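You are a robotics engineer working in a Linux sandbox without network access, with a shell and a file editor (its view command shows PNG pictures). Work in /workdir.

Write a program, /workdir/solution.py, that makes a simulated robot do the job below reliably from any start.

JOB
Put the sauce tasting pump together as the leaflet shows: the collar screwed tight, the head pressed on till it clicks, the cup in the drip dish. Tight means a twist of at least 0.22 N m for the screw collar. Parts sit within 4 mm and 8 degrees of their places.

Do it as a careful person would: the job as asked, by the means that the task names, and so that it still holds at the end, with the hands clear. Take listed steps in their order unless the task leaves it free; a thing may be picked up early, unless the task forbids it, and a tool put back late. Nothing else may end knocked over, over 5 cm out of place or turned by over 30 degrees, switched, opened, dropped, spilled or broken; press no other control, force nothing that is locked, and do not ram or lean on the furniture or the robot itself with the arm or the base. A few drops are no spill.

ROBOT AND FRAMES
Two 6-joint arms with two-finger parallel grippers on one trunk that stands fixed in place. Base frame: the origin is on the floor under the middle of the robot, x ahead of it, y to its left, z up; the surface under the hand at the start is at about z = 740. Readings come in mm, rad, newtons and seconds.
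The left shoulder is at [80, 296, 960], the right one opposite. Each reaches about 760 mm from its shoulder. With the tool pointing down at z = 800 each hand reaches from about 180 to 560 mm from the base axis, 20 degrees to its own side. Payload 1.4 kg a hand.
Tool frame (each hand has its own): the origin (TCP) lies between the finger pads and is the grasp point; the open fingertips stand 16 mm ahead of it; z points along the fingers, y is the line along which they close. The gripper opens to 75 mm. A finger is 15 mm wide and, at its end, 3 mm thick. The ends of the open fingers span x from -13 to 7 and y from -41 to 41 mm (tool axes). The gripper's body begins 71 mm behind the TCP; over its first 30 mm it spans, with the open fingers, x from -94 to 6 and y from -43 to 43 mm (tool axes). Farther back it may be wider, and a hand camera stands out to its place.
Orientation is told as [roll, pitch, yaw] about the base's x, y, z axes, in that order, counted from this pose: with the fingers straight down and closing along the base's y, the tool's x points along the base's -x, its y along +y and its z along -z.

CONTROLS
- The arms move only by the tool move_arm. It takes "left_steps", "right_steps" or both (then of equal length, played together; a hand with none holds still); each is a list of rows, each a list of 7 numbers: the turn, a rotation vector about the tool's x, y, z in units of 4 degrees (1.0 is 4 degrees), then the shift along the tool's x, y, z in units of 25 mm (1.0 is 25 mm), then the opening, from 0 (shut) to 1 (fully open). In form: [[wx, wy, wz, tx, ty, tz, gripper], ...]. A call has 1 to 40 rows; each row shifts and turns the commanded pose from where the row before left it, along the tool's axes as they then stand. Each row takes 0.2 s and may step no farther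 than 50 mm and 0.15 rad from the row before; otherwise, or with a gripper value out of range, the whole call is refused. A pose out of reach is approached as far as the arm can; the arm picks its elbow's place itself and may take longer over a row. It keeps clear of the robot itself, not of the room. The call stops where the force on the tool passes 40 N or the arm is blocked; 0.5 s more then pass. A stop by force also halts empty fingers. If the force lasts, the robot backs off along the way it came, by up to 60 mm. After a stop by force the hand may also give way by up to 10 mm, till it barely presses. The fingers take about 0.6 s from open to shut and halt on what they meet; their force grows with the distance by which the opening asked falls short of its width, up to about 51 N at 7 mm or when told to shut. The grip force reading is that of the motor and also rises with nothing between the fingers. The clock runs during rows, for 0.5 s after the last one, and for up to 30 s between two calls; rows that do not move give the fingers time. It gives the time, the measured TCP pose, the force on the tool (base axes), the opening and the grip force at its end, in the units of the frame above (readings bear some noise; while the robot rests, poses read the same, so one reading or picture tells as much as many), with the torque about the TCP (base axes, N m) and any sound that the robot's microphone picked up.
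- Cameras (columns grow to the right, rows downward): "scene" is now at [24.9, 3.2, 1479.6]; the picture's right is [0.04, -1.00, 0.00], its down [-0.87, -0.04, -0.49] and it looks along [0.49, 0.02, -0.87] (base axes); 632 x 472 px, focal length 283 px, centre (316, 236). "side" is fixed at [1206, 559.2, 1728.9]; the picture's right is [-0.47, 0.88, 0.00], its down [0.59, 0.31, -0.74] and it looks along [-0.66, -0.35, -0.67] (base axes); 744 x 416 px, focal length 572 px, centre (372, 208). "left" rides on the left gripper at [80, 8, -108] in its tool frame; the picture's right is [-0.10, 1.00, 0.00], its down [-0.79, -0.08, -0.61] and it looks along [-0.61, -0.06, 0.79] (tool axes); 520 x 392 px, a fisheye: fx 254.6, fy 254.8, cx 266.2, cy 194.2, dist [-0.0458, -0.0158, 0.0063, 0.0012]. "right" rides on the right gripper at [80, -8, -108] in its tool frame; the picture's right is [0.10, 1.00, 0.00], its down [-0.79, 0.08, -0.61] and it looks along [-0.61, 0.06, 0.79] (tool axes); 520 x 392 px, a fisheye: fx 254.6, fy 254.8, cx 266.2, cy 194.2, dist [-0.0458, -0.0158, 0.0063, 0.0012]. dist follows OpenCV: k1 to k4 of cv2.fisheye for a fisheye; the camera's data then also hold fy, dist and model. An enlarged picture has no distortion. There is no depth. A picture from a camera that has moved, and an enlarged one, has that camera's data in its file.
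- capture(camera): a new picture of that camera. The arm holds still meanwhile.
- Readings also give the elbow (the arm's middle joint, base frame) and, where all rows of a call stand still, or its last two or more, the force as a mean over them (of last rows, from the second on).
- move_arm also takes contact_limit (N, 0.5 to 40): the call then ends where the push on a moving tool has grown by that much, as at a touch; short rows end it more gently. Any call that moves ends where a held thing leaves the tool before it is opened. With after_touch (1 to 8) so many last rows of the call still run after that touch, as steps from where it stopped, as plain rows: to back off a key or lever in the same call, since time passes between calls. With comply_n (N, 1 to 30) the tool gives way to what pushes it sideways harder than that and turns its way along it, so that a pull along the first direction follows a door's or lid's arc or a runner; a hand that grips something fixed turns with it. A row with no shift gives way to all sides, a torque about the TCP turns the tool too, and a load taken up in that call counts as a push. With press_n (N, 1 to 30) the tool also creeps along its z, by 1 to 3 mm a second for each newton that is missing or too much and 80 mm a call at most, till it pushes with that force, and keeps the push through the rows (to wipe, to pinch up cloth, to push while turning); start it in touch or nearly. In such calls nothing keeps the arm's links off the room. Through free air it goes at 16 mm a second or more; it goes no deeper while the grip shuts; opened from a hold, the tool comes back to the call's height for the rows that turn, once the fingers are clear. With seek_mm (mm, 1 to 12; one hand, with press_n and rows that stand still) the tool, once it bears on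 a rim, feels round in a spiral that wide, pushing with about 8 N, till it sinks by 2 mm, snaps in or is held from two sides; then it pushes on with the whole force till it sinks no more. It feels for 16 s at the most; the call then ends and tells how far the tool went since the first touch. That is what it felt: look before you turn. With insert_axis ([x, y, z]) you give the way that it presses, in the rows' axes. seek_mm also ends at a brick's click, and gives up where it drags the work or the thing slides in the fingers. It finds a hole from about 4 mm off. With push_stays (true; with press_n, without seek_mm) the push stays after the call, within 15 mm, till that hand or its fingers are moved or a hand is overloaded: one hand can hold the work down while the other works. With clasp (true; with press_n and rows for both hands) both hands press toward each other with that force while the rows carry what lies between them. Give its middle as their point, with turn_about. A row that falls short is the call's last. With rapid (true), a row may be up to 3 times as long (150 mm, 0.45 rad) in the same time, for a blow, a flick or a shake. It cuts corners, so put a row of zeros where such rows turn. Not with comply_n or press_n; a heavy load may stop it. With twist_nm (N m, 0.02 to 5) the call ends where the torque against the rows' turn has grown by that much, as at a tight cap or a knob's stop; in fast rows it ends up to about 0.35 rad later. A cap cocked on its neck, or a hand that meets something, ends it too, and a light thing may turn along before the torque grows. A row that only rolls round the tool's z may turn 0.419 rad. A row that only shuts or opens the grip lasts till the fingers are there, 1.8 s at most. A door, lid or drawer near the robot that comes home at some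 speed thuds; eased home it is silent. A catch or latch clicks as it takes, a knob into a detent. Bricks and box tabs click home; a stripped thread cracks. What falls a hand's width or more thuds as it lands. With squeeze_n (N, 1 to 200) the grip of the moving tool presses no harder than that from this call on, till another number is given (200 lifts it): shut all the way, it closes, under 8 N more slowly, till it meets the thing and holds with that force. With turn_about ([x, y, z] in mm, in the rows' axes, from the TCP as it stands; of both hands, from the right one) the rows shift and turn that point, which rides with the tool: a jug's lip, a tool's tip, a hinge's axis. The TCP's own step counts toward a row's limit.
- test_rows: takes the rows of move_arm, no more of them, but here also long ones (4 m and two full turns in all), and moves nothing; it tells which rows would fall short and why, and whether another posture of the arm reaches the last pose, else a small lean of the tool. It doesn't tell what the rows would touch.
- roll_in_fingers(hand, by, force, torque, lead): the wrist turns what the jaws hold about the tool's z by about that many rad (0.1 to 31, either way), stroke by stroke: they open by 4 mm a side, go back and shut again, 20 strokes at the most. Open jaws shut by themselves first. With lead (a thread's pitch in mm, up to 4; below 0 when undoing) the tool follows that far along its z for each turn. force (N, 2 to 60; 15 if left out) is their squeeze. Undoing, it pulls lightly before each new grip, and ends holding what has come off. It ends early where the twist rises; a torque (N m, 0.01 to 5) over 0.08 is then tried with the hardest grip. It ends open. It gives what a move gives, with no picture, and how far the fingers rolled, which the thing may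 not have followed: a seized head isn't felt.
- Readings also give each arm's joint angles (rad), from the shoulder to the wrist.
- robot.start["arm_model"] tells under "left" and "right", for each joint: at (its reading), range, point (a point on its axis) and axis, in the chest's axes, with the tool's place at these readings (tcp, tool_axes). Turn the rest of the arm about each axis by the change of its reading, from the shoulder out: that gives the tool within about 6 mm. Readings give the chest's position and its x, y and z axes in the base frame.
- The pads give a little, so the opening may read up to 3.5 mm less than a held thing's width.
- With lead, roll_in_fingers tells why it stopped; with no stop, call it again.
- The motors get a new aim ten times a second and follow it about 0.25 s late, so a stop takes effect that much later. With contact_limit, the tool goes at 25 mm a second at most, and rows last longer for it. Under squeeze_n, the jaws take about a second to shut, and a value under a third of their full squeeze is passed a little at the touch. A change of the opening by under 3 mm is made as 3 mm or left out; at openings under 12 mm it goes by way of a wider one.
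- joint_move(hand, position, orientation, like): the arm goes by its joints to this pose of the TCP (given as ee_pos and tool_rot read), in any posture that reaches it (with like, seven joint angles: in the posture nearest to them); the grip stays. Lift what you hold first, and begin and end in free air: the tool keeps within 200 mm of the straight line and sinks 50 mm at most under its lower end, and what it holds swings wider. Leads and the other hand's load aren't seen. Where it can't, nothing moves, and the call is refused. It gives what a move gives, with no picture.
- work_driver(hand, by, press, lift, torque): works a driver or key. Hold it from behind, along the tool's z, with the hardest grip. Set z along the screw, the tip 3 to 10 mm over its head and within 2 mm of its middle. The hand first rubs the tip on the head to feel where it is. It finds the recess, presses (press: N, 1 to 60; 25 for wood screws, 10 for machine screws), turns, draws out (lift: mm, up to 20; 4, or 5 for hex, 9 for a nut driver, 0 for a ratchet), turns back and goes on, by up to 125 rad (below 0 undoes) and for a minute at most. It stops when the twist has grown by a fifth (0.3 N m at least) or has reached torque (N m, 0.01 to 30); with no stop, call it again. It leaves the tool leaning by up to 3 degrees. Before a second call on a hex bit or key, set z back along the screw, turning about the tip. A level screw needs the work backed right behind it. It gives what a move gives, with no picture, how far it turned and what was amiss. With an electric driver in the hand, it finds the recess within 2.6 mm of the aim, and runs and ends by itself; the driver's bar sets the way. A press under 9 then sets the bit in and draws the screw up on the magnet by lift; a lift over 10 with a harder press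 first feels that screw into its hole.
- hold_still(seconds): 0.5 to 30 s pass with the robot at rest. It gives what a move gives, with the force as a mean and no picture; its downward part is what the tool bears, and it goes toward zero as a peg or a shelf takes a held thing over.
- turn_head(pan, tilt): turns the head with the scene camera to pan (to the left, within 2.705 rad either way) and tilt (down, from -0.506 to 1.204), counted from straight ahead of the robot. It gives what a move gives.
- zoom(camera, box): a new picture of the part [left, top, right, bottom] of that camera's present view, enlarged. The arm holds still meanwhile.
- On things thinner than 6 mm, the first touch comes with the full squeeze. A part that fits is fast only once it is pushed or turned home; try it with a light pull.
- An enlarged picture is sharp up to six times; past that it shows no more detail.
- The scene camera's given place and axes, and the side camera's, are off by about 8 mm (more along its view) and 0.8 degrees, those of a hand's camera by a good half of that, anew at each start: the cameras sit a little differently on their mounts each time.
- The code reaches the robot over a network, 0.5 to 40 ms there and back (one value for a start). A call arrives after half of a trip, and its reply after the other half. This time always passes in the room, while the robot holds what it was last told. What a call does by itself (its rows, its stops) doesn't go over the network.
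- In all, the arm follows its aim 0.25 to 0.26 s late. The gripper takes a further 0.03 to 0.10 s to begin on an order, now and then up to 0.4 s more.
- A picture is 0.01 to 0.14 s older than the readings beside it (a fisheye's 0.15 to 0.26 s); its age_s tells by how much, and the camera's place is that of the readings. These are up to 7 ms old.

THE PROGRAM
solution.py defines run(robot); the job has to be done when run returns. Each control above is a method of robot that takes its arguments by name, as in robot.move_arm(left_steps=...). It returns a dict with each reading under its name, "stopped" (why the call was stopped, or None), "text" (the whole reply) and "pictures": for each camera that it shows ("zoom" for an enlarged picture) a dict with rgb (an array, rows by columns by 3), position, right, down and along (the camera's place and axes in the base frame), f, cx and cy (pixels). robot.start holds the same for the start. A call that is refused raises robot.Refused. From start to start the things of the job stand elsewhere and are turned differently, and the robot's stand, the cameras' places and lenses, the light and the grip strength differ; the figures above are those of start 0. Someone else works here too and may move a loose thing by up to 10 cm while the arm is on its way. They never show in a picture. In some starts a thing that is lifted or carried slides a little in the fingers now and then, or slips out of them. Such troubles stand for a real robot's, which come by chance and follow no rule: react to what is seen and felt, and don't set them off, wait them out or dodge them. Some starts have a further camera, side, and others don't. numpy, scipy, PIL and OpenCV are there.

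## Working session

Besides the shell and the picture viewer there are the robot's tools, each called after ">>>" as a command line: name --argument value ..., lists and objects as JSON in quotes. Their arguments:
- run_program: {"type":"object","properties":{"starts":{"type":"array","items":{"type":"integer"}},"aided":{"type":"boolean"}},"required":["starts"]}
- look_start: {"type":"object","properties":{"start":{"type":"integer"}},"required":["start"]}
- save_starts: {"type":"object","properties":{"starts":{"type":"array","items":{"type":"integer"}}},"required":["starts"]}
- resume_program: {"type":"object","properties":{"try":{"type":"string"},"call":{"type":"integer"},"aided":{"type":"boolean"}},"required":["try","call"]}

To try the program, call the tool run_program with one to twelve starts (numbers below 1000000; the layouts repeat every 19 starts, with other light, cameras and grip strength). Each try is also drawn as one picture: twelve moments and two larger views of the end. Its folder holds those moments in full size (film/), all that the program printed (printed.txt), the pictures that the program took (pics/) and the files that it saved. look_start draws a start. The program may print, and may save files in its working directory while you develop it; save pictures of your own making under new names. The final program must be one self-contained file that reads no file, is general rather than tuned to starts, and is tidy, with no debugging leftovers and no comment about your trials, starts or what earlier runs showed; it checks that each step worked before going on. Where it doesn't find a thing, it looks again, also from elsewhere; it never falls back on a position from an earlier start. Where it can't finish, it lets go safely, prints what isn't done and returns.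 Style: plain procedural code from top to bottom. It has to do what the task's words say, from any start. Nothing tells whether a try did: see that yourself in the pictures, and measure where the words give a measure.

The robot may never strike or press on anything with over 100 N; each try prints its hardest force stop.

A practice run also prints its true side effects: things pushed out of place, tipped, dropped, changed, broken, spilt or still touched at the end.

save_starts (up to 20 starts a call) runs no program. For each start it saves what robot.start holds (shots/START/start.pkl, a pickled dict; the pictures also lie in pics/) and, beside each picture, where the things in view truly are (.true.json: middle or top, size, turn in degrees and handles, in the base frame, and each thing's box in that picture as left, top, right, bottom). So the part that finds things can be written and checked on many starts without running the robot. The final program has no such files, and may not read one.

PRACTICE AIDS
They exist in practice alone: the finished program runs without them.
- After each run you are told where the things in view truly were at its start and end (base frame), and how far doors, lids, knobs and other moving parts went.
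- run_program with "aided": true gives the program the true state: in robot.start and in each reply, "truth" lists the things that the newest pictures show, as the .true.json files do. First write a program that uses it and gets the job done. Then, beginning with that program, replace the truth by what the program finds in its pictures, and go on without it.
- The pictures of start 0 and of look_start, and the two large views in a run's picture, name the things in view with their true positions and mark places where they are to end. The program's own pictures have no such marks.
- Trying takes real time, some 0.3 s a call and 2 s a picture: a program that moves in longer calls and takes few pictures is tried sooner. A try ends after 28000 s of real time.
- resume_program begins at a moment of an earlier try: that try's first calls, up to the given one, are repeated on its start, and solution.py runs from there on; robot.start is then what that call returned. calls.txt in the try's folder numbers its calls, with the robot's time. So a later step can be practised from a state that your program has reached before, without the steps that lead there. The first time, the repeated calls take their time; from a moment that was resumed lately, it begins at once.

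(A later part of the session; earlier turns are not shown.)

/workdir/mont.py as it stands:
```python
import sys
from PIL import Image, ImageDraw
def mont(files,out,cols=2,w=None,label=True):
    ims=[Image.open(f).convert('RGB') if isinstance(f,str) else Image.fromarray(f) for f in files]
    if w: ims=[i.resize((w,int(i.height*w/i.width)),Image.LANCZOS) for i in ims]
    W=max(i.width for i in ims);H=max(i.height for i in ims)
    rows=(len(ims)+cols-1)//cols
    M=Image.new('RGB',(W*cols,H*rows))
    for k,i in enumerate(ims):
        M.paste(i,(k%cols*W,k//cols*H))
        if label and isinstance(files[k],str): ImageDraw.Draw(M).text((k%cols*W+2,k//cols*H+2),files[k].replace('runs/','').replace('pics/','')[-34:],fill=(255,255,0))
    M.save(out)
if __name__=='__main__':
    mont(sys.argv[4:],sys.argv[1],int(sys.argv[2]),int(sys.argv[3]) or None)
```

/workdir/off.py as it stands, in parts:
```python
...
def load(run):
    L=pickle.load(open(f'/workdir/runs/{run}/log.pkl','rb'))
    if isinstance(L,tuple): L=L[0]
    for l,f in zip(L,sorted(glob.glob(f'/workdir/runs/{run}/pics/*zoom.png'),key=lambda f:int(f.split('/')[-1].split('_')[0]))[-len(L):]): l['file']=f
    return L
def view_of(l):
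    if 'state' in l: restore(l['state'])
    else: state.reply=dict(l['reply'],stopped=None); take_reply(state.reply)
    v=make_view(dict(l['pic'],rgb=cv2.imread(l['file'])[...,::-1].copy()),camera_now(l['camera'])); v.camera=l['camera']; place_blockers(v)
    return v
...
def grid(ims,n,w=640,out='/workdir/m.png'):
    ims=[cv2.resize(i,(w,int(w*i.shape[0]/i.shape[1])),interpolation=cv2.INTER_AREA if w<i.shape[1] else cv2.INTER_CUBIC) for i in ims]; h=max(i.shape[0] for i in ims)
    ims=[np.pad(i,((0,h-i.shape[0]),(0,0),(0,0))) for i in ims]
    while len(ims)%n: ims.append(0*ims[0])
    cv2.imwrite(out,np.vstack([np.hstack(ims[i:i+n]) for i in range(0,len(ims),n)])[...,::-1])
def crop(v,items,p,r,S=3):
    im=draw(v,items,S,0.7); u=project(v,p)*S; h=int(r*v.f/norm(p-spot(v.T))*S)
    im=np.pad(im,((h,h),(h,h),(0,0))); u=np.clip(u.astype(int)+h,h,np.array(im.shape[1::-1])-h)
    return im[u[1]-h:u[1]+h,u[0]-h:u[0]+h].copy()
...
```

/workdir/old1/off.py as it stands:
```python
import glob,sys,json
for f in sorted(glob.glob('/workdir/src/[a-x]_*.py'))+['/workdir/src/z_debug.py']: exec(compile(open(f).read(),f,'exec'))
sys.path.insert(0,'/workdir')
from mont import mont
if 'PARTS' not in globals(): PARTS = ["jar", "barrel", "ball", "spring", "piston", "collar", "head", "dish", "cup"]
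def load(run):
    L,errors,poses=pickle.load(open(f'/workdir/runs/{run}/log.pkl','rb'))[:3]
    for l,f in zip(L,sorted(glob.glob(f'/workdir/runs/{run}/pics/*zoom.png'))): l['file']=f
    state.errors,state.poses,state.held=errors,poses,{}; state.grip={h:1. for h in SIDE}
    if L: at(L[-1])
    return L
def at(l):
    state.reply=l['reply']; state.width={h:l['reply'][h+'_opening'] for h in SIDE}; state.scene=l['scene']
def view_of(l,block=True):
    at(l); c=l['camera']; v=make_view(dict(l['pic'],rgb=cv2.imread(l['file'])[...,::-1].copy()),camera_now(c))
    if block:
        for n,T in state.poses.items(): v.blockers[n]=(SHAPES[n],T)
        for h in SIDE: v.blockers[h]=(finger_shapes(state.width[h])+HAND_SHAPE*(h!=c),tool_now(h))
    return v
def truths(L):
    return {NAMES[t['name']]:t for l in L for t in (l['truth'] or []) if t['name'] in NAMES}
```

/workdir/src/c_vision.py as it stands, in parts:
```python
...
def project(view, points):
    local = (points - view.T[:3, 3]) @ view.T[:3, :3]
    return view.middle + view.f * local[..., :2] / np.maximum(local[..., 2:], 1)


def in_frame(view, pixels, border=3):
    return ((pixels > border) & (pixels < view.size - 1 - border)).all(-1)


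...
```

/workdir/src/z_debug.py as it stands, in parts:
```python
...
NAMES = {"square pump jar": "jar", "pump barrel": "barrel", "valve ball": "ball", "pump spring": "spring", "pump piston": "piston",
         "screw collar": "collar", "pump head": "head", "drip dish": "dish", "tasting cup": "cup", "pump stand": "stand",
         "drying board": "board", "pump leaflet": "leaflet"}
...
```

>>> run_program --starts '[130,131,132,133,135,136]' --aided true

```text
start 130: the program ran to its end; ended at 334 s after 281 calls; force stops 0; side effects: none; picture: runs/040_start130/film.png
truly, at the start (base frame, mm): square pump jar middle [341.0, -101.0, 792.0], turned -49.0 degrees; pump barrel middle [366.0, 272.0, 756.0], turned 104.0 degrees; valve ball middle [443.0, 394.0, 754.0], turned 171.0 degrees; pump spring middle [368.0, 368.0, 758.0], turned 99.0 degrees; pump piston middle [365.0, 210.0, 748.0], turned 88.0 degrees; drip dish middle [542.0, -277.0, 748.0], turned -15.0 degrees; tasting cup middle [403.0, -249.0, 758.0], turned 8.0 degrees; screw collar middle [499.0, -183.0, 754.0], turned 22.0 degrees; pump head middle [557.0, 373.0, 764.0], turned 16.0 degrees; drying board middle [496.0, 288.0, 767.0], turned -83.0 degrees; pump stand middle [508.0, 0.0, 760.0], turned -90.0 degrees; pump leaflet middle [720.0, 246.0, 873.0], turned -90.0 degrees
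truly, at the end (base frame, mm): square pump jar middle [341.0, -101.0, 792.0], turned -49.0 degrees; pump barrel middle [366.0, 272.0, 756.0], turned 104.0 degrees; valve ball middle [443.0, 394.0, 754.0], turned 171.0 degrees; pump spring middle [368.0, 368.0, 758.0], turned 99.0 degrees; pump piston middle [365.0, 210.0, 748.0], turned 88.0 degrees; drip dish middle [475.0, -130.0, 748.0], turned -72.0 degrees; tasting cup middle [403.0, -249.0, 758.0], turned 8.0 degrees; screw collar middle [500.0, -185.0, 754.0], turned 22.0 degrees; pump head middle [557.0, 373.0, 764.0], turned 16.0 degrees; drying board middle [496.0, 288.0, 767.0], turned -83.0 degrees
    drop dish [484. -78. 873.] 1.0 call 106
      -> ([487.0, -125.0, 756.0], 17)
    110 TROUBLE dropped
    156 TROUBLE the dish is not where it was
    171 TROUBLE no hand can get at the dish
    221 TROUBLE the dish lies badly in the fingers
    226 TROUBLE the dish lies badly in the fingers
    231 TROUBLE the dish lies badly in the fingers
    236 TROUBLE the dish lies badly in the fingers
    241 TROUBLE the dish lies badly in the fingers
    246 TROUBLE the dish lies badly in the fingers
    251 TROUBLE the dish lies badly in the fingers
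    256 TROUBLE the dish lies badly in the fingers
    261 TROUBLE the dish lies badly in the fingers
    266 TROUBLE the dish lies badly in the fingers
    271 TROUBLE the dish lies badly in the fingers
Not done: the dish in its frame (the dish lies badly in the fingers)
Not begun: the cup in the dish; the cup in the middle of the dish
calls 281 pics 102 real 327 cpu 103

start 131: the program ran to its end; ended at 1047 s after 647 calls; force stops 0; side effects: none; picture: runs/040_start131/film.png
truly, at the start (base frame, mm): square pump jar middle [330.0, -150.0, 792.0], turned 25.0 degrees; pump barrel middle [277.0, 470.0, 753.0], turned -84.0 degrees; valve ball middle [495.0, 174.0, 746.0], turned 154.0 degrees; pump spring middle [255.0, 174.0, 758.0], turned -118.0 degrees; pump piston middle [263.0, 89.0, 773.0], turned -158.0 degrees; drip dish middle [249.0, -12.0, 748.0], turned 43.0 degrees; tasting cup middle [476.0, -274.0, 758.0], turned 71.0 degrees; screw collar middle [561.0, -195.0, 754.0], turned -118.0 degrees; pump head middle [394.0, 204.0, 762.0], turned 32.0 degrees; drying board middle [381.0, 310.0, 767.0], turned -88.0 degrees; pump stand middle [408.0, 50.0, 760.0], turned -90.0 degrees; pump leaflet middle [614.0, 290.0, 873.0], turned -90.0 degrees
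truly, at the end (base frame, mm): square pump jar middle [330.0, -150.0, 792.0], turned 25.0 degrees; pump barrel middle [277.0, 470.0, 753.0], turned -84.0 degrees; valve ball middle [495.0, 174.0, 746.0], turned 154.0 degrees; pump spring middle [255.0, 174.0, 758.0], turned -118.0 degrees; pump piston middle [263.0, 89.0, 773.0], turned -158.0 degrees; drip dish middle [306.0, 12.0, 754.0], turned 83.0 degrees; tasting cup middle [476.0, -274.0, 758.0], turned 71.0 degrees; screw collar middle [561.0, -195.0, 754.0], turned -118.0 degrees; pump head middle [394.0, 204.0, 762.0], turned 32.0 degrees; drying board middle [381.0, 310.0, 767.0], turned -88.0 degrees; pump leaflet middle [614.0, 290.0, 873.0], turned -90.0 degrees
    drop dish [361.  52. 790.] 1.0 call 115
      -> ([358.0, 57.0, 763.0], 0)
    119 TROUBLE dropped
    drop dish [349.  30. 813.] 1.0 call 172
      -> ([308.0, 12.0, 755.0], 17)
    176 TROUBLE dropped
    201 TROUBLE the dish is not where it was
    262 TROUBLE the fingers missed the dish
    314 TROUBLE the fingers missed the dish
    365 TROUBLE the fingers missed the dish
    387 TROUBLE the dish is not where it was
    436 TROUBLE the fingers missed the dish
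    481 TROUBLE the fingers missed the dish
    500 TROUBLE the fingers have no room at the dish
    549 TROUBLE the fingers missed the dish
    598 TROUBLE the fingers missed the dish
    631 TROUBLE the left hand met something
    645 TROUBLE no hand can get at the dish
Not done: the dish in its frame (no hand can get at the dish)
Not begun: the cup in the dish; the cup in the middle of the dish
calls 647 pics 121 real 748 cpu 323

start 132: the program ran to its end; ended at 522 s after 463 calls; force stops 0; side effects: none; picture: runs/040_start132/film.png
truly, at the start (base frame, mm): square pump jar middle [407.0, -136.0, 792.0], turned 163.0 degrees; pump barrel middle [342.0, 504.0, 753.0], turned 46.0 degrees; pump spring middle [326.0, 186.0, 758.0], turned -97.0 degrees; pump piston middle [406.0, 271.0, 781.0], turned -44.0 degrees; drip dish middle [597.0, -138.0, 748.0], turned -172.0 degrees; tasting cup middle [282.0, -71.0, 758.0], turned -96.0 degrees; screw collar middle [469.0, -249.0, 754.0], turned -18.0 degrees; pump head middle [249.0, 81.0, 756.0], turned 40.0 degrees; drying board middle [384.0, 342.0, 767.0], turned -87.0 degrees; pump stand middle [408.0, 50.0, 760.0], turned -90.0 degrees; pump leaflet middle [599.0, 189.0, 873.0], turned -90.0 degrees
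truly, at the end (base frame, mm): square pump jar middle [407.0, -136.0, 792.0], turned 163.0 degrees; pump barrel middle [342.0, 504.0, 753.0], turned 46.0 degrees; valve ball middle [474.0, 386.0, 746.0], turned 180.0 degrees; pump spring middle [326.0, 186.0, 758.0], turned -97.0 degrees; pump piston middle [406.0, 271.0, 781.0], turned -44.0 degrees; drip dish middle [368.0, 49.0, 758.0], turned -90.0 degrees; tasting cup middle [369.0, 49.0, 772.0], turned -161.0 degrees; screw collar middle [469.0, -249.0, 754.0], turned -18.0 degrees; pump head middle [249.0, 81.0, 756.0], turned 40.0 degrees; drying board middle [384.0, 342.0, 767.0], turned -87.0 degrees; pump leaflet middle [599.0, 189.0, 873.0], turned -90.0 degrees
    drop dish [ 604. -119. 1051.] 0.8 call 127
      -> ([613.0, -109.0, 748.0], 0)
    131 TROUBLE dropped
    drop dish [ 517. -118.  881.] 1.0 call 183
      -> ([553.0, -150.0, 748.0], 0)
    187 TROUBLE dropped
    drop cup [296. -30. 861.] 1.0 call 340
      -> ([285.0, -62.0, 758.0], 0)
    344 TROUBLE dropped
    drop cup [369.  48. 812.] 1.0 call 394
      -> ([374.0, 46.0, 772.0], 0)
    398 TROUBLE dropped
calls 463 pics 127 real 385 cpu 87

start 133: the program ran to its end; ended at 1614 s after 1154 calls; force stops 0; side effects: none; picture: runs/040_start133/film.png
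truly, at the start (base frame, mm): square pump jar middle [346.0, -279.0, 792.0], turned 164.0 degrees; pump barrel middle [432.0, 206.0, 761.0], turned 148.0 degrees; valve ball middle [296.0, 395.0, 746.0], turned 151.0 degrees; pump spring middle [536.0, 251.0, 758.0], turned 106.0 degrees; pump piston middle [346.0, 345.0, 781.0], turned -146.0 degrees; drip dish middle [320.0, 47.0, 748.0], turned 77.0 degrees; tasting cup middle [528.0, -211.0, 758.0], turned -43.0 degrees; screw collar middle [654.0, -68.0, 754.0], turned -55.0 degrees; pump head middle [322.0, 196.0, 762.0], turned -109.0 degrees; drying board middle [420.0, 295.0, 767.0], turned -90.0 degrees; pump stand middle [458.0, 50.0, 760.0], turned -90.0 degrees; pump leaflet middle [668.0, 262.0, 873.0], turned -91.0 degrees
truly, at the end (base frame, mm): square pump jar middle [346.0, -279.0, 792.0], turned 164.0 degrees; pump barrel middle [432.0, 206.0, 761.0], turned 148.0 degrees; valve ball middle [296.0, 395.0, 746.0], turned 151.0 degrees; pump spring middle [536.0, 251.0, 758.0], turned 106.0 degrees; pump piston middle [346.0, 345.0, 781.0], turned -146.0 degrees; drip dish middle [419.0, 50.0, 758.0], turned 90.0 degrees; tasting cup middle [421.0, 52.0, 777.0], turned 106.0 degrees; screw collar middle [654.0, -68.0, 754.0], turned -55.0 degrees; pump head middle [322.0, 196.0, 762.0], turned -109.0 degrees; drying board middle [420.0, 295.0, 767.0], turned -90.0 degrees; pump leaflet middle [668.0, 262.0, 873.0], turned -91.0 degrees
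    drop dish [412.  52. 792.] 1.0 call 111
      -> ([394.0, 43.0, 763.0], 0)
    115 TROUBLE dropped
    drop dish [347.  87. 869.] 1.0 call 176
      -> ([340.0, 75.0, 748.0], 0)
    180 TROUBLE dropped
    209 TROUBLE the dish is not where it was
    215 TROUBLE no hand can get at the dish
    drop cup [ 517. -172.  834.] 1.0 call 412
      -> ([526.0, -211.0, 758.0], 0)
    416 TROUBLE dropped
    drop cup [395.  66. 839.] 1.0 call 489
      -> ([347.0, 37.0, 758.0], 81)
    493 TROUBLE dropped
    drop cup [418.  54. 813.] 1.0 call 544
      -> ([421.0, 52.0, 777.0], 57)
    548 TROUBLE dropped
    583 TROUBLE the cup is not where it was
    629 TROUBLE the cup is not where it was
    664 TROUBLE the cup is not where it was
    691 TROUBLE the cup is not where it was
    771 TROUBLE the cup is nowhere to be seen
    801 TROUBLE the cup is not where it was
    867 TROUBLE the cup is not where it was
    947 TROUBLE the cup is nowhere to be seen
    1015 TROUBLE the cup is not where it was
    1083 TROUBLE the cup is not where it was
    1150 TROUBLE the cup is not where it was
Not done: the cup in the dish (the cup is not where it was)
Not begun: the cup in the middle of the dish
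calls 1154 pics 369 real 873 cpu 215

start 135: the program ran to its end; ended at 2042 s after 1314 calls; force stops 0; side effects: none; picture: runs/040_start135/film.png
truly, at the start (base frame, mm): square pump jar middle [520.0, -61.0, 792.0], turned -114.0 degrees; pump barrel middle [410.0, 337.0, 753.0], turned -166.0 degrees; valve ball middle [249.0, 118.0, 746.0], turned -176.0 degrees; pump spring middle [209.0, 487.0, 758.0], turned -11.0 degrees; pump piston middle [244.0, -49.0, 773.0], turned 104.0 degrees; drip dish middle [233.0, -149.0, 748.0], turned 48.0 degrees; tasting cup middle [458.0, -203.0, 758.0], turned 176.0 degrees; screw collar middle [218.0, -265.0, 754.0], turned 87.0 degrees; pump head middle [401.0, 166.0, 756.0], turned 92.0 degrees; pump stand middle [358.0, 50.0, 760.0], turned -90.0 degrees; drying board middle [250.0, 277.0, 767.0], turned -98.0 degrees; pump leaflet middle [564.0, 290.0, 873.0], turned -90.0 degrees
truly, at the end (base frame, mm): square pump jar middle [520.0, -61.0, 792.0], turned -114.0 degrees; pump barrel middle [410.0, 337.0, 753.0], turned -166.0 degrees; valve ball middle [249.0, 118.0, 746.0], turned -176.0 degrees; pump spring middle [209.0, 487.0, 758.0], turned -11.0 degrees; pump piston middle [244.0, -49.0, 773.0], turned 104.0 degrees; drip dish middle [319.0, 50.0, 758.0], turned 91.0 degrees; tasting cup middle [250.0, 53.0, 759.0], turned 114.0 degrees; screw collar middle [218.0, -265.0, 754.0], turned 87.0 degrees; pump head middle [401.0, 166.0, 756.0], turned 92.0 degrees; pump leaflet middle [564.0, 290.0, 873.0], turned -90.0 degrees; drying board middle [250.0, 277.0, 767.0], turned -98.0 degrees
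    drop dish [296.  67. 886.] 1.0 call 116
      -> ([328.0, 36.0, 763.0], 0)
    120 TROUBLE dropped
    137 TROUBLE no hand can get at the dish
    drop dish [318.  84. 898.] 1.0 call 183
      -> ([316.0, 67.0, 763.0], 0)
    187 TROUBLE dropped
    267 TROUBLE the dish is nowhere to be seen
    343 TROUBLE the dish is nowhere to be seen
    419 TROUBLE the dish is nowhere to be seen
    495 TROUBLE the dish is nowhere to be seen
    571 TROUBLE the dish is nowhere to be seen
    647 TROUBLE the dish is nowhere to be seen
    723 TROUBLE the dish is nowhere to be seen
    drop cup [309.  46. 872.] 1.0 call 959
      -> ([295.0, 34.0, 784.0], 0)
    963 TROUBLE dropped
    987 TROUBLE the cup is not where it was
    1012 TROUBLE the cup is not where it was
    1032 TROUBLE the cup is not where it was
    1058 TROUBLE the cup is not where it was
    1085 TROUBLE the cup is not where it was
    1109 TROUBLE the cup is not where it was
    1128 TROUBLE the cup is not where it was
    1155 TROUBLE the cup is not where it was
    1181 TROUBLE the cup is not where it was
    1207 TROUBLE the cup is not where it was
    drop cup [315.  52. 822.] 1.0 call 1254
      -> ([250.0, 53.0, 759.0], 81)
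    1258 TROUBLE dropped
    1285 TROUBLE the cup is not where it was
    1310 TROUBLE the cup is not where it was
Not done: the cup in the dish (the cup is not where it was)
Not begun: the cup in the middle of the dish
calls 1314 pics 377 real 1045 cpu 278

start 136: the program ran to its end; ended at 608 s after 546 calls; force stops 0; side effects: none; picture: runs/040_start136/film.png
truly, at the start (base frame, mm): square pump jar middle [296.0, -77.0, 792.0], turned -36.0 degrees; pump barrel middle [411.0, 504.0, 753.0], turned -155.0 degrees; valve ball middle [226.0, 472.0, 746.0], turned 168.0 degrees; pump spring middle [314.0, 353.0, 766.0], turned -106.0 degrees; pump piston middle [311.0, 410.0, 781.0], turned 123.0 degrees; drip dish middle [272.0, -262.0, 748.0], turned 41.0 degrees; tasting cup middle [467.0, -91.0, 758.0], turned 171.0 degrees; screw collar middle [186.0, -115.0, 754.0], turned -21.0 degrees; pump head middle [407.0, 215.0, 756.0], turned -92.0 degrees; pump stand middle [358.0, 100.0, 760.0], turned -90.0 degrees; drying board middle [320.0, 345.0, 767.0], turned -90.0 degrees; pump leaflet middle [564.0, 340.0, 873.0], turned -90.0 degrees
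truly, at the end (base frame, mm): square pump jar middle [286.0, -127.0, 792.0], turned -37.0 degrees; pump barrel middle [411.0, 504.0, 753.0], turned -155.0 degrees; valve ball middle [226.0, 472.0, 746.0], turned 168.0 degrees; pump spring middle [314.0, 353.0, 766.0], turned -106.0 degrees; pump piston middle [311.0, 410.0, 781.0], turned 123.0 degrees; drip dish middle [319.0, 101.0, 758.0], turned 90.0 degrees; tasting cup middle [318.0, 100.0, 772.0], turned 173.0 degrees; screw collar middle [186.0, -115.0, 754.0], turned -21.0 degrees; pump head middle [407.0, 215.0, 756.0], turned -92.0 degrees; drying board middle [320.0, 345.0, 767.0], turned -90.0 degrees; pump leaflet middle [564.0, 340.0, 873.0], turned -90.0 degrees
    121 TROUBLE the dish lies badly in the fingers
    126 TROUBLE the dish lies badly in the fingers
    drop cup [310.  80. 862.] 1.0 call 337
      -> ([278.0, -19.0, 759.0], 81)
    341 TROUBLE dropped
    drop cup [ 385. -221.  831.] 0.1 call 398
      -> ([405.0, -242.0, 758.0], 0)
    402 TROUBLE dropped
    drop cup [322. 105. 811.] 1.0 call 455
      -> ([315.0, 97.0, 772.0], 0)
    459 TROUBLE dropped
calls 546 pics 138 real 442 cpu 106
```

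```bash
cd /workdir; for r in 130 131 133 135; do echo "## $r"; grep -n "located\|TROUBLE\|slide" runs/040_start$r/out.txt | sed 's/  */ /g; s/\[ /[/g' | awk 'NR>11' | cut -c1-110 | head -24; done
```

```text
## 130
24: located ball 0.66 scene [438.03 401.02 754. ] [0. 0. 1.]
62: TROUBLE dropped
71: located dish 0.64 scene [492.16 -115.72 748. ] [0. 0. 1.]
79: located dish 0.55 right [502.61 -107.33 748. ] [0. 0. -1.]
81: located dish 0.47 right [495.68 -109.71 748. ] [0. 0. 1.]
83: TROUBLE the dish is not where it was
92: located dish 0.62 scene [495.32 -117.84 748. ] [0. 0. -1.]
94: TROUBLE no hand can get at the dish
103: located dish 0.65 scene [492.58 -117.54 748. ] [0. 0. 1.]
116: slide 0.5 0.36 [-0.56 51.87 0.49 26.28 -0.01 18.04]
119: TROUBLE the dish lies badly in the fingers
122: TROUBLE the dish lies badly in the fingers
125: TROUBLE the dish lies badly in the fingers
128: TROUBLE the dish lies badly in the fingers
131: TROUBLE the dish lies badly in the fingers
134: TROUBLE the dish lies badly in the fingers
136: slide 0.69 0.58 [0.05 -4.75 -0.62 0.53 -0.15 8.89]
139: TROUBLE the dish lies badly in the fingers
142: TROUBLE the dish lies badly in the fingers
145: TROUBLE the dish lies badly in the fingers
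147: slide 0.73 0.39 [0.08 4.47 -0.89 4.78 -0.64 25.55]
150: TROUBLE the dish lies badly in the fingers
153: TROUBLE the dish lies badly in the fingers
## 131
24: located ball 0.67 scene [495.71 175.29 746. ] [0. 0. 1.]
63: TROUBLE dropped
82: TROUBLE dropped
93: TROUBLE the dish is not where it was
109: TROUBLE the fingers missed the dish
125: TROUBLE the fingers missed the dish
141: TROUBLE the fingers missed the dish
153: TROUBLE the dish is not where it was
170: TROUBLE the fingers missed the dish
186: TROUBLE the fingers missed the dish
196: TROUBLE the fingers have no room at the dish
213: TROUBLE the fingers missed the dish
229: TROUBLE the fingers missed the dish
241: TROUBLE the left hand met something
247: TROUBLE no hand can get at the dish
## 133
24: located ball 0.76 scene [279.62 398.5 746. ] [0. 0. 1.]
62: TROUBLE dropped
89: TROUBLE dropped
98: located dish 0.86 scene [339.29 77.49 748. ] [0. 0. 1.]
104: located dish 0.72 left [277.54 137.38 748. ] [0. 0. -1.]
106: TROUBLE the dish is not where it was
115: TROUBLE no hand can get at the dish
124: located dish 0.88 scene [274.96 147.12 748. ] [0. 0. 1.]
196: TROUBLE dropped
204: located cup 0.78 scene [531.86 -206.91 758. ] [0. 0. 1.]
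217: TROUBLE dropped
225: located cup 0.77 scene [341.42 39.92 758.7 ] [0.98 0. 0.19]
238: TROUBLE dropped
255: TROUBLE the cup is not where it was
275: located cup 0.6 left [391.06 107.43 768.2 ] [0.98 0. 0.19]
283: TROUBLE the cup is not where it was
291: located cup 0.58 left [392.87 110.96 768.2 ] [0.98 0. 0.19]
299: TROUBLE the cup is not where it was
307: located cup 0.55 scene [386.59 109.35 768.2 ] [0.98 0. 0.19]
315: TROUBLE the cup is not where it was
323: located cup 0.45 right [779.67 -104.23 758.7 ] [0.98 0. 0.19]
325: TROUBLE the cup is nowhere to be seen
333: located cup 0.47 right [391.68 -7.07 768.2 ] [0.98 0. 0.19]
338: TROUBLE the cup is not where it was
## 135
24: located ball 0.71 scene [249.32 126.42 746. ] [0. 0. 1.]
63: TROUBLE dropped
72: located dish 0.55 scene [351.67 42.19 757.5 ] [0. 0. -1.]
74: TROUBLE no hand can get at the dish
83: located dish 0.51 scene [352.48 42.79 757.5 ] [0. 0. 1.]
96: slide 0.54 0.49 [-0.03 1.74 0.05 3.81 0.18 -5.48]
100: TROUBLE dropped
109: TROUBLE the dish is nowhere to be seen
118: TROUBLE the dish is nowhere to be seen
127: TROUBLE the dish is nowhere to be seen
136: TROUBLE the dish is nowhere to be seen
145: TROUBLE the dish is nowhere to be seen
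154: TROUBLE the dish is nowhere to be seen
163: TROUBLE the dish is nowhere to be seen
172: located dish 0.46 right [327.72 89.7 757.5 ] [0. 0. 1.]
247: TROUBLE dropped
259: TROUBLE the cup is not where it was
277: TROUBLE the cup is not where it was
290: TROUBLE the cup is not where it was
308: TROUBLE the cup is not where it was
326: TROUBLE the cup is not where it was
342: TROUBLE the cup is not where it was
353: TROUBLE the cup is not where it was
370: TROUBLE the cup is not where it was
```

```bash
cd /workdir; python - <<'E'
exec(open('/workdir/off.py').read())
ims=[]
for run,call,n in (('130',110,'dish'),('131',176,'dish'),('133',548,'cup'),('135',187,'dish'),('135',963,'cup'),('135',1258,'cup')):
    L=load('040_start'+run); ks=[k for k,l in enumerate(L) if l['call']>call and l['camera']=='scene']
    t=[t for k in ks[:10] for t in L[k]['truth'] if NAMES.get(t['name'])==n][0]; p=np.array(t['centre'],float)
    best=None
    for k in ks[:11]:
        v=view_of(L[k]); u=project(v,p)
        if in_frame(v,u,50) and (best is None or v.f>best.f): best=v; kk=k
    print(run,call,kk,p,t['tilt']); ims.append(crop(best,[],p,75,2))
grid(ims,3,420)
E
```

```text
130 110 55 [ 487. -125.  756.] 17Traceback (most recent call last):
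  File "<stdin>", line 5, in <module>
IndexError: list index out of range
```

View /workdir/m.png

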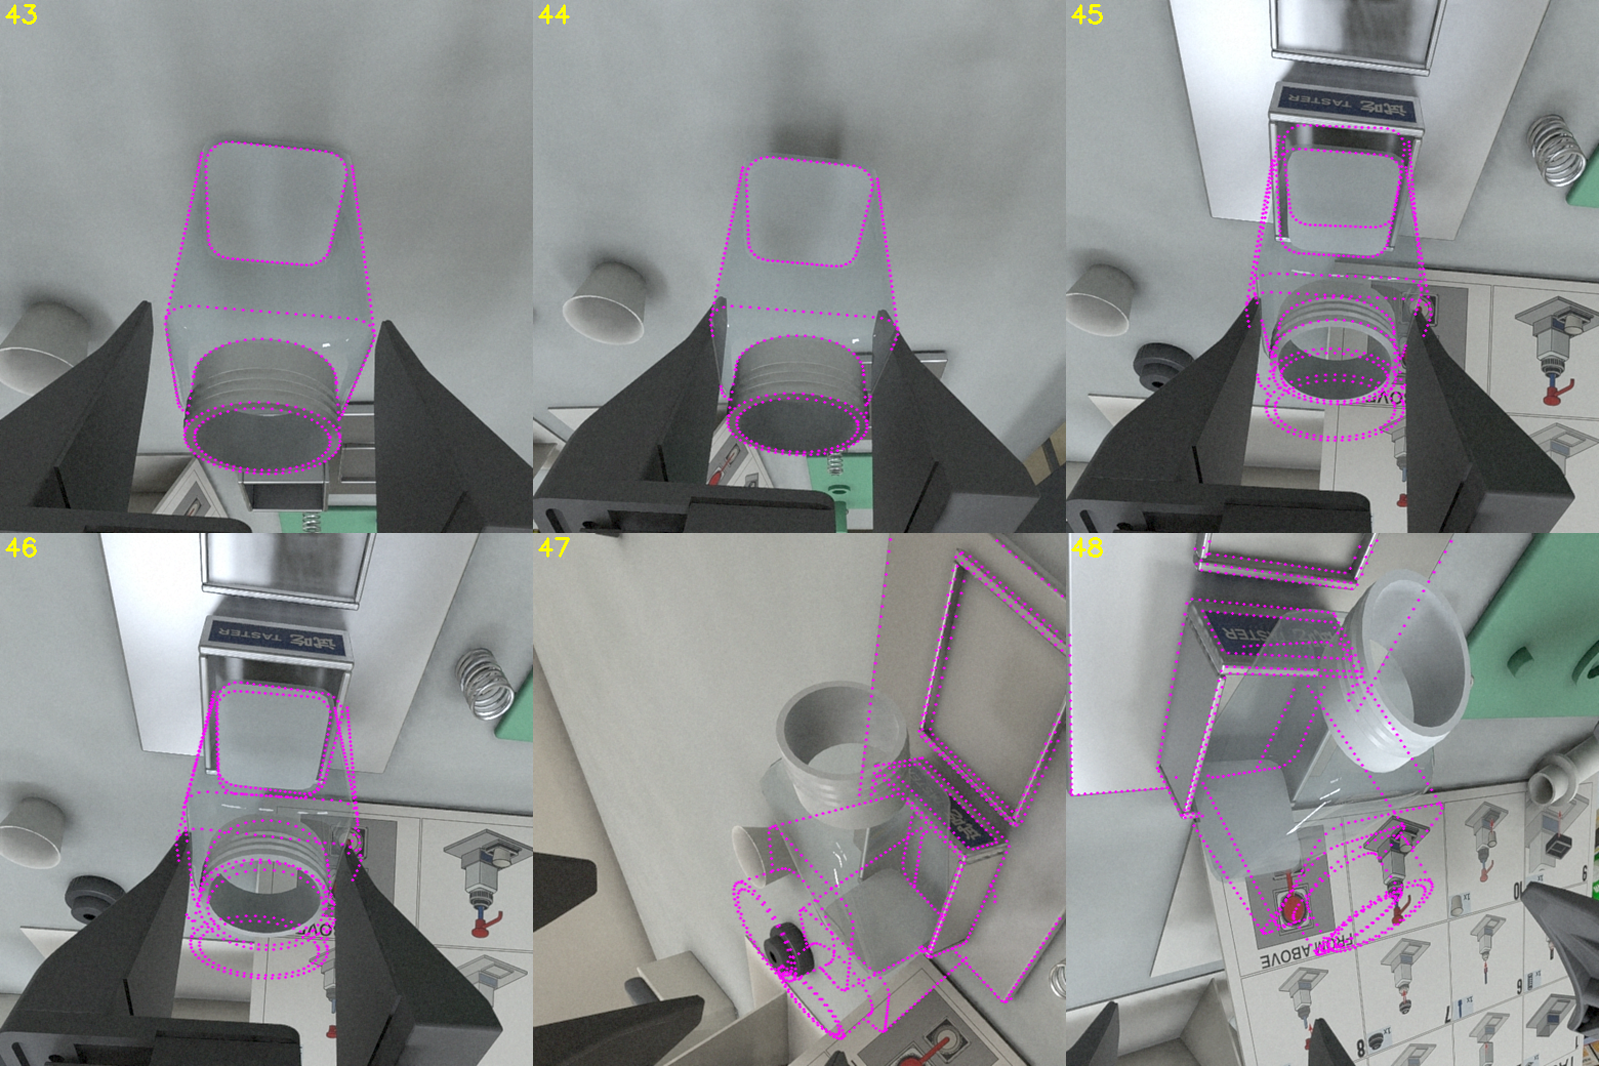

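```bash
cd /workdir; python - <<'E'
exec(open('/workdir/off.py').read())
ims=[]
for run,call,n in (('130',110,'dish'),('131',176,'dish'),('133',548,'cup'),('135',187,'dish'),('135',963,'cup'),('135',1258,'cup')):
    L=load('040_start'+run); ks=[k for k,l in enumerate(L) if l['call']>call]
    t=[t for k in ks[:20] for t in L[k]['truth'] if NAMES.get(t['name'])==n][0]; p=np.array(t['centre'],float)
    for scene in (1,0):
        best=None
        for k in [k for k in ks if (L[k]['camera']=='scene')==scene][:11 if scene else 1]:
            v=view_of(L[k]); u=project(v,p)
            if in_frame(v,u,30) and (best is None or v.f>best.f): best=v; kk=k
        print(run,call,kk,p,t['tilt']); ims.append(crop(best,[],p,75,2) if best else np.zeros((100,100,3),np.uint8))
grid(ims,4,380)
E
```

```text
130 110 55 [ 487. -125.  756.] 17
130 110 56 [ 487. -125.  756.] 17
131 176 56 [308.  12. 755.] 17
131 176 53 [308.  12. 755.] 17
133 548 162 [421.  52. 777.] 57
133 548 146 [421.  52. 777.] 57
135 187 79 [316.  67. 763.] 0
135 187 79 [316.  67. 763.] 0
135 963 359 [295.  34. 784.] 0
135 963 304 [295.  34. 784.] 0
135 1258 304 [250.  53. 759.] 81
135 1258 367 [250.  53. 759.] 81
```

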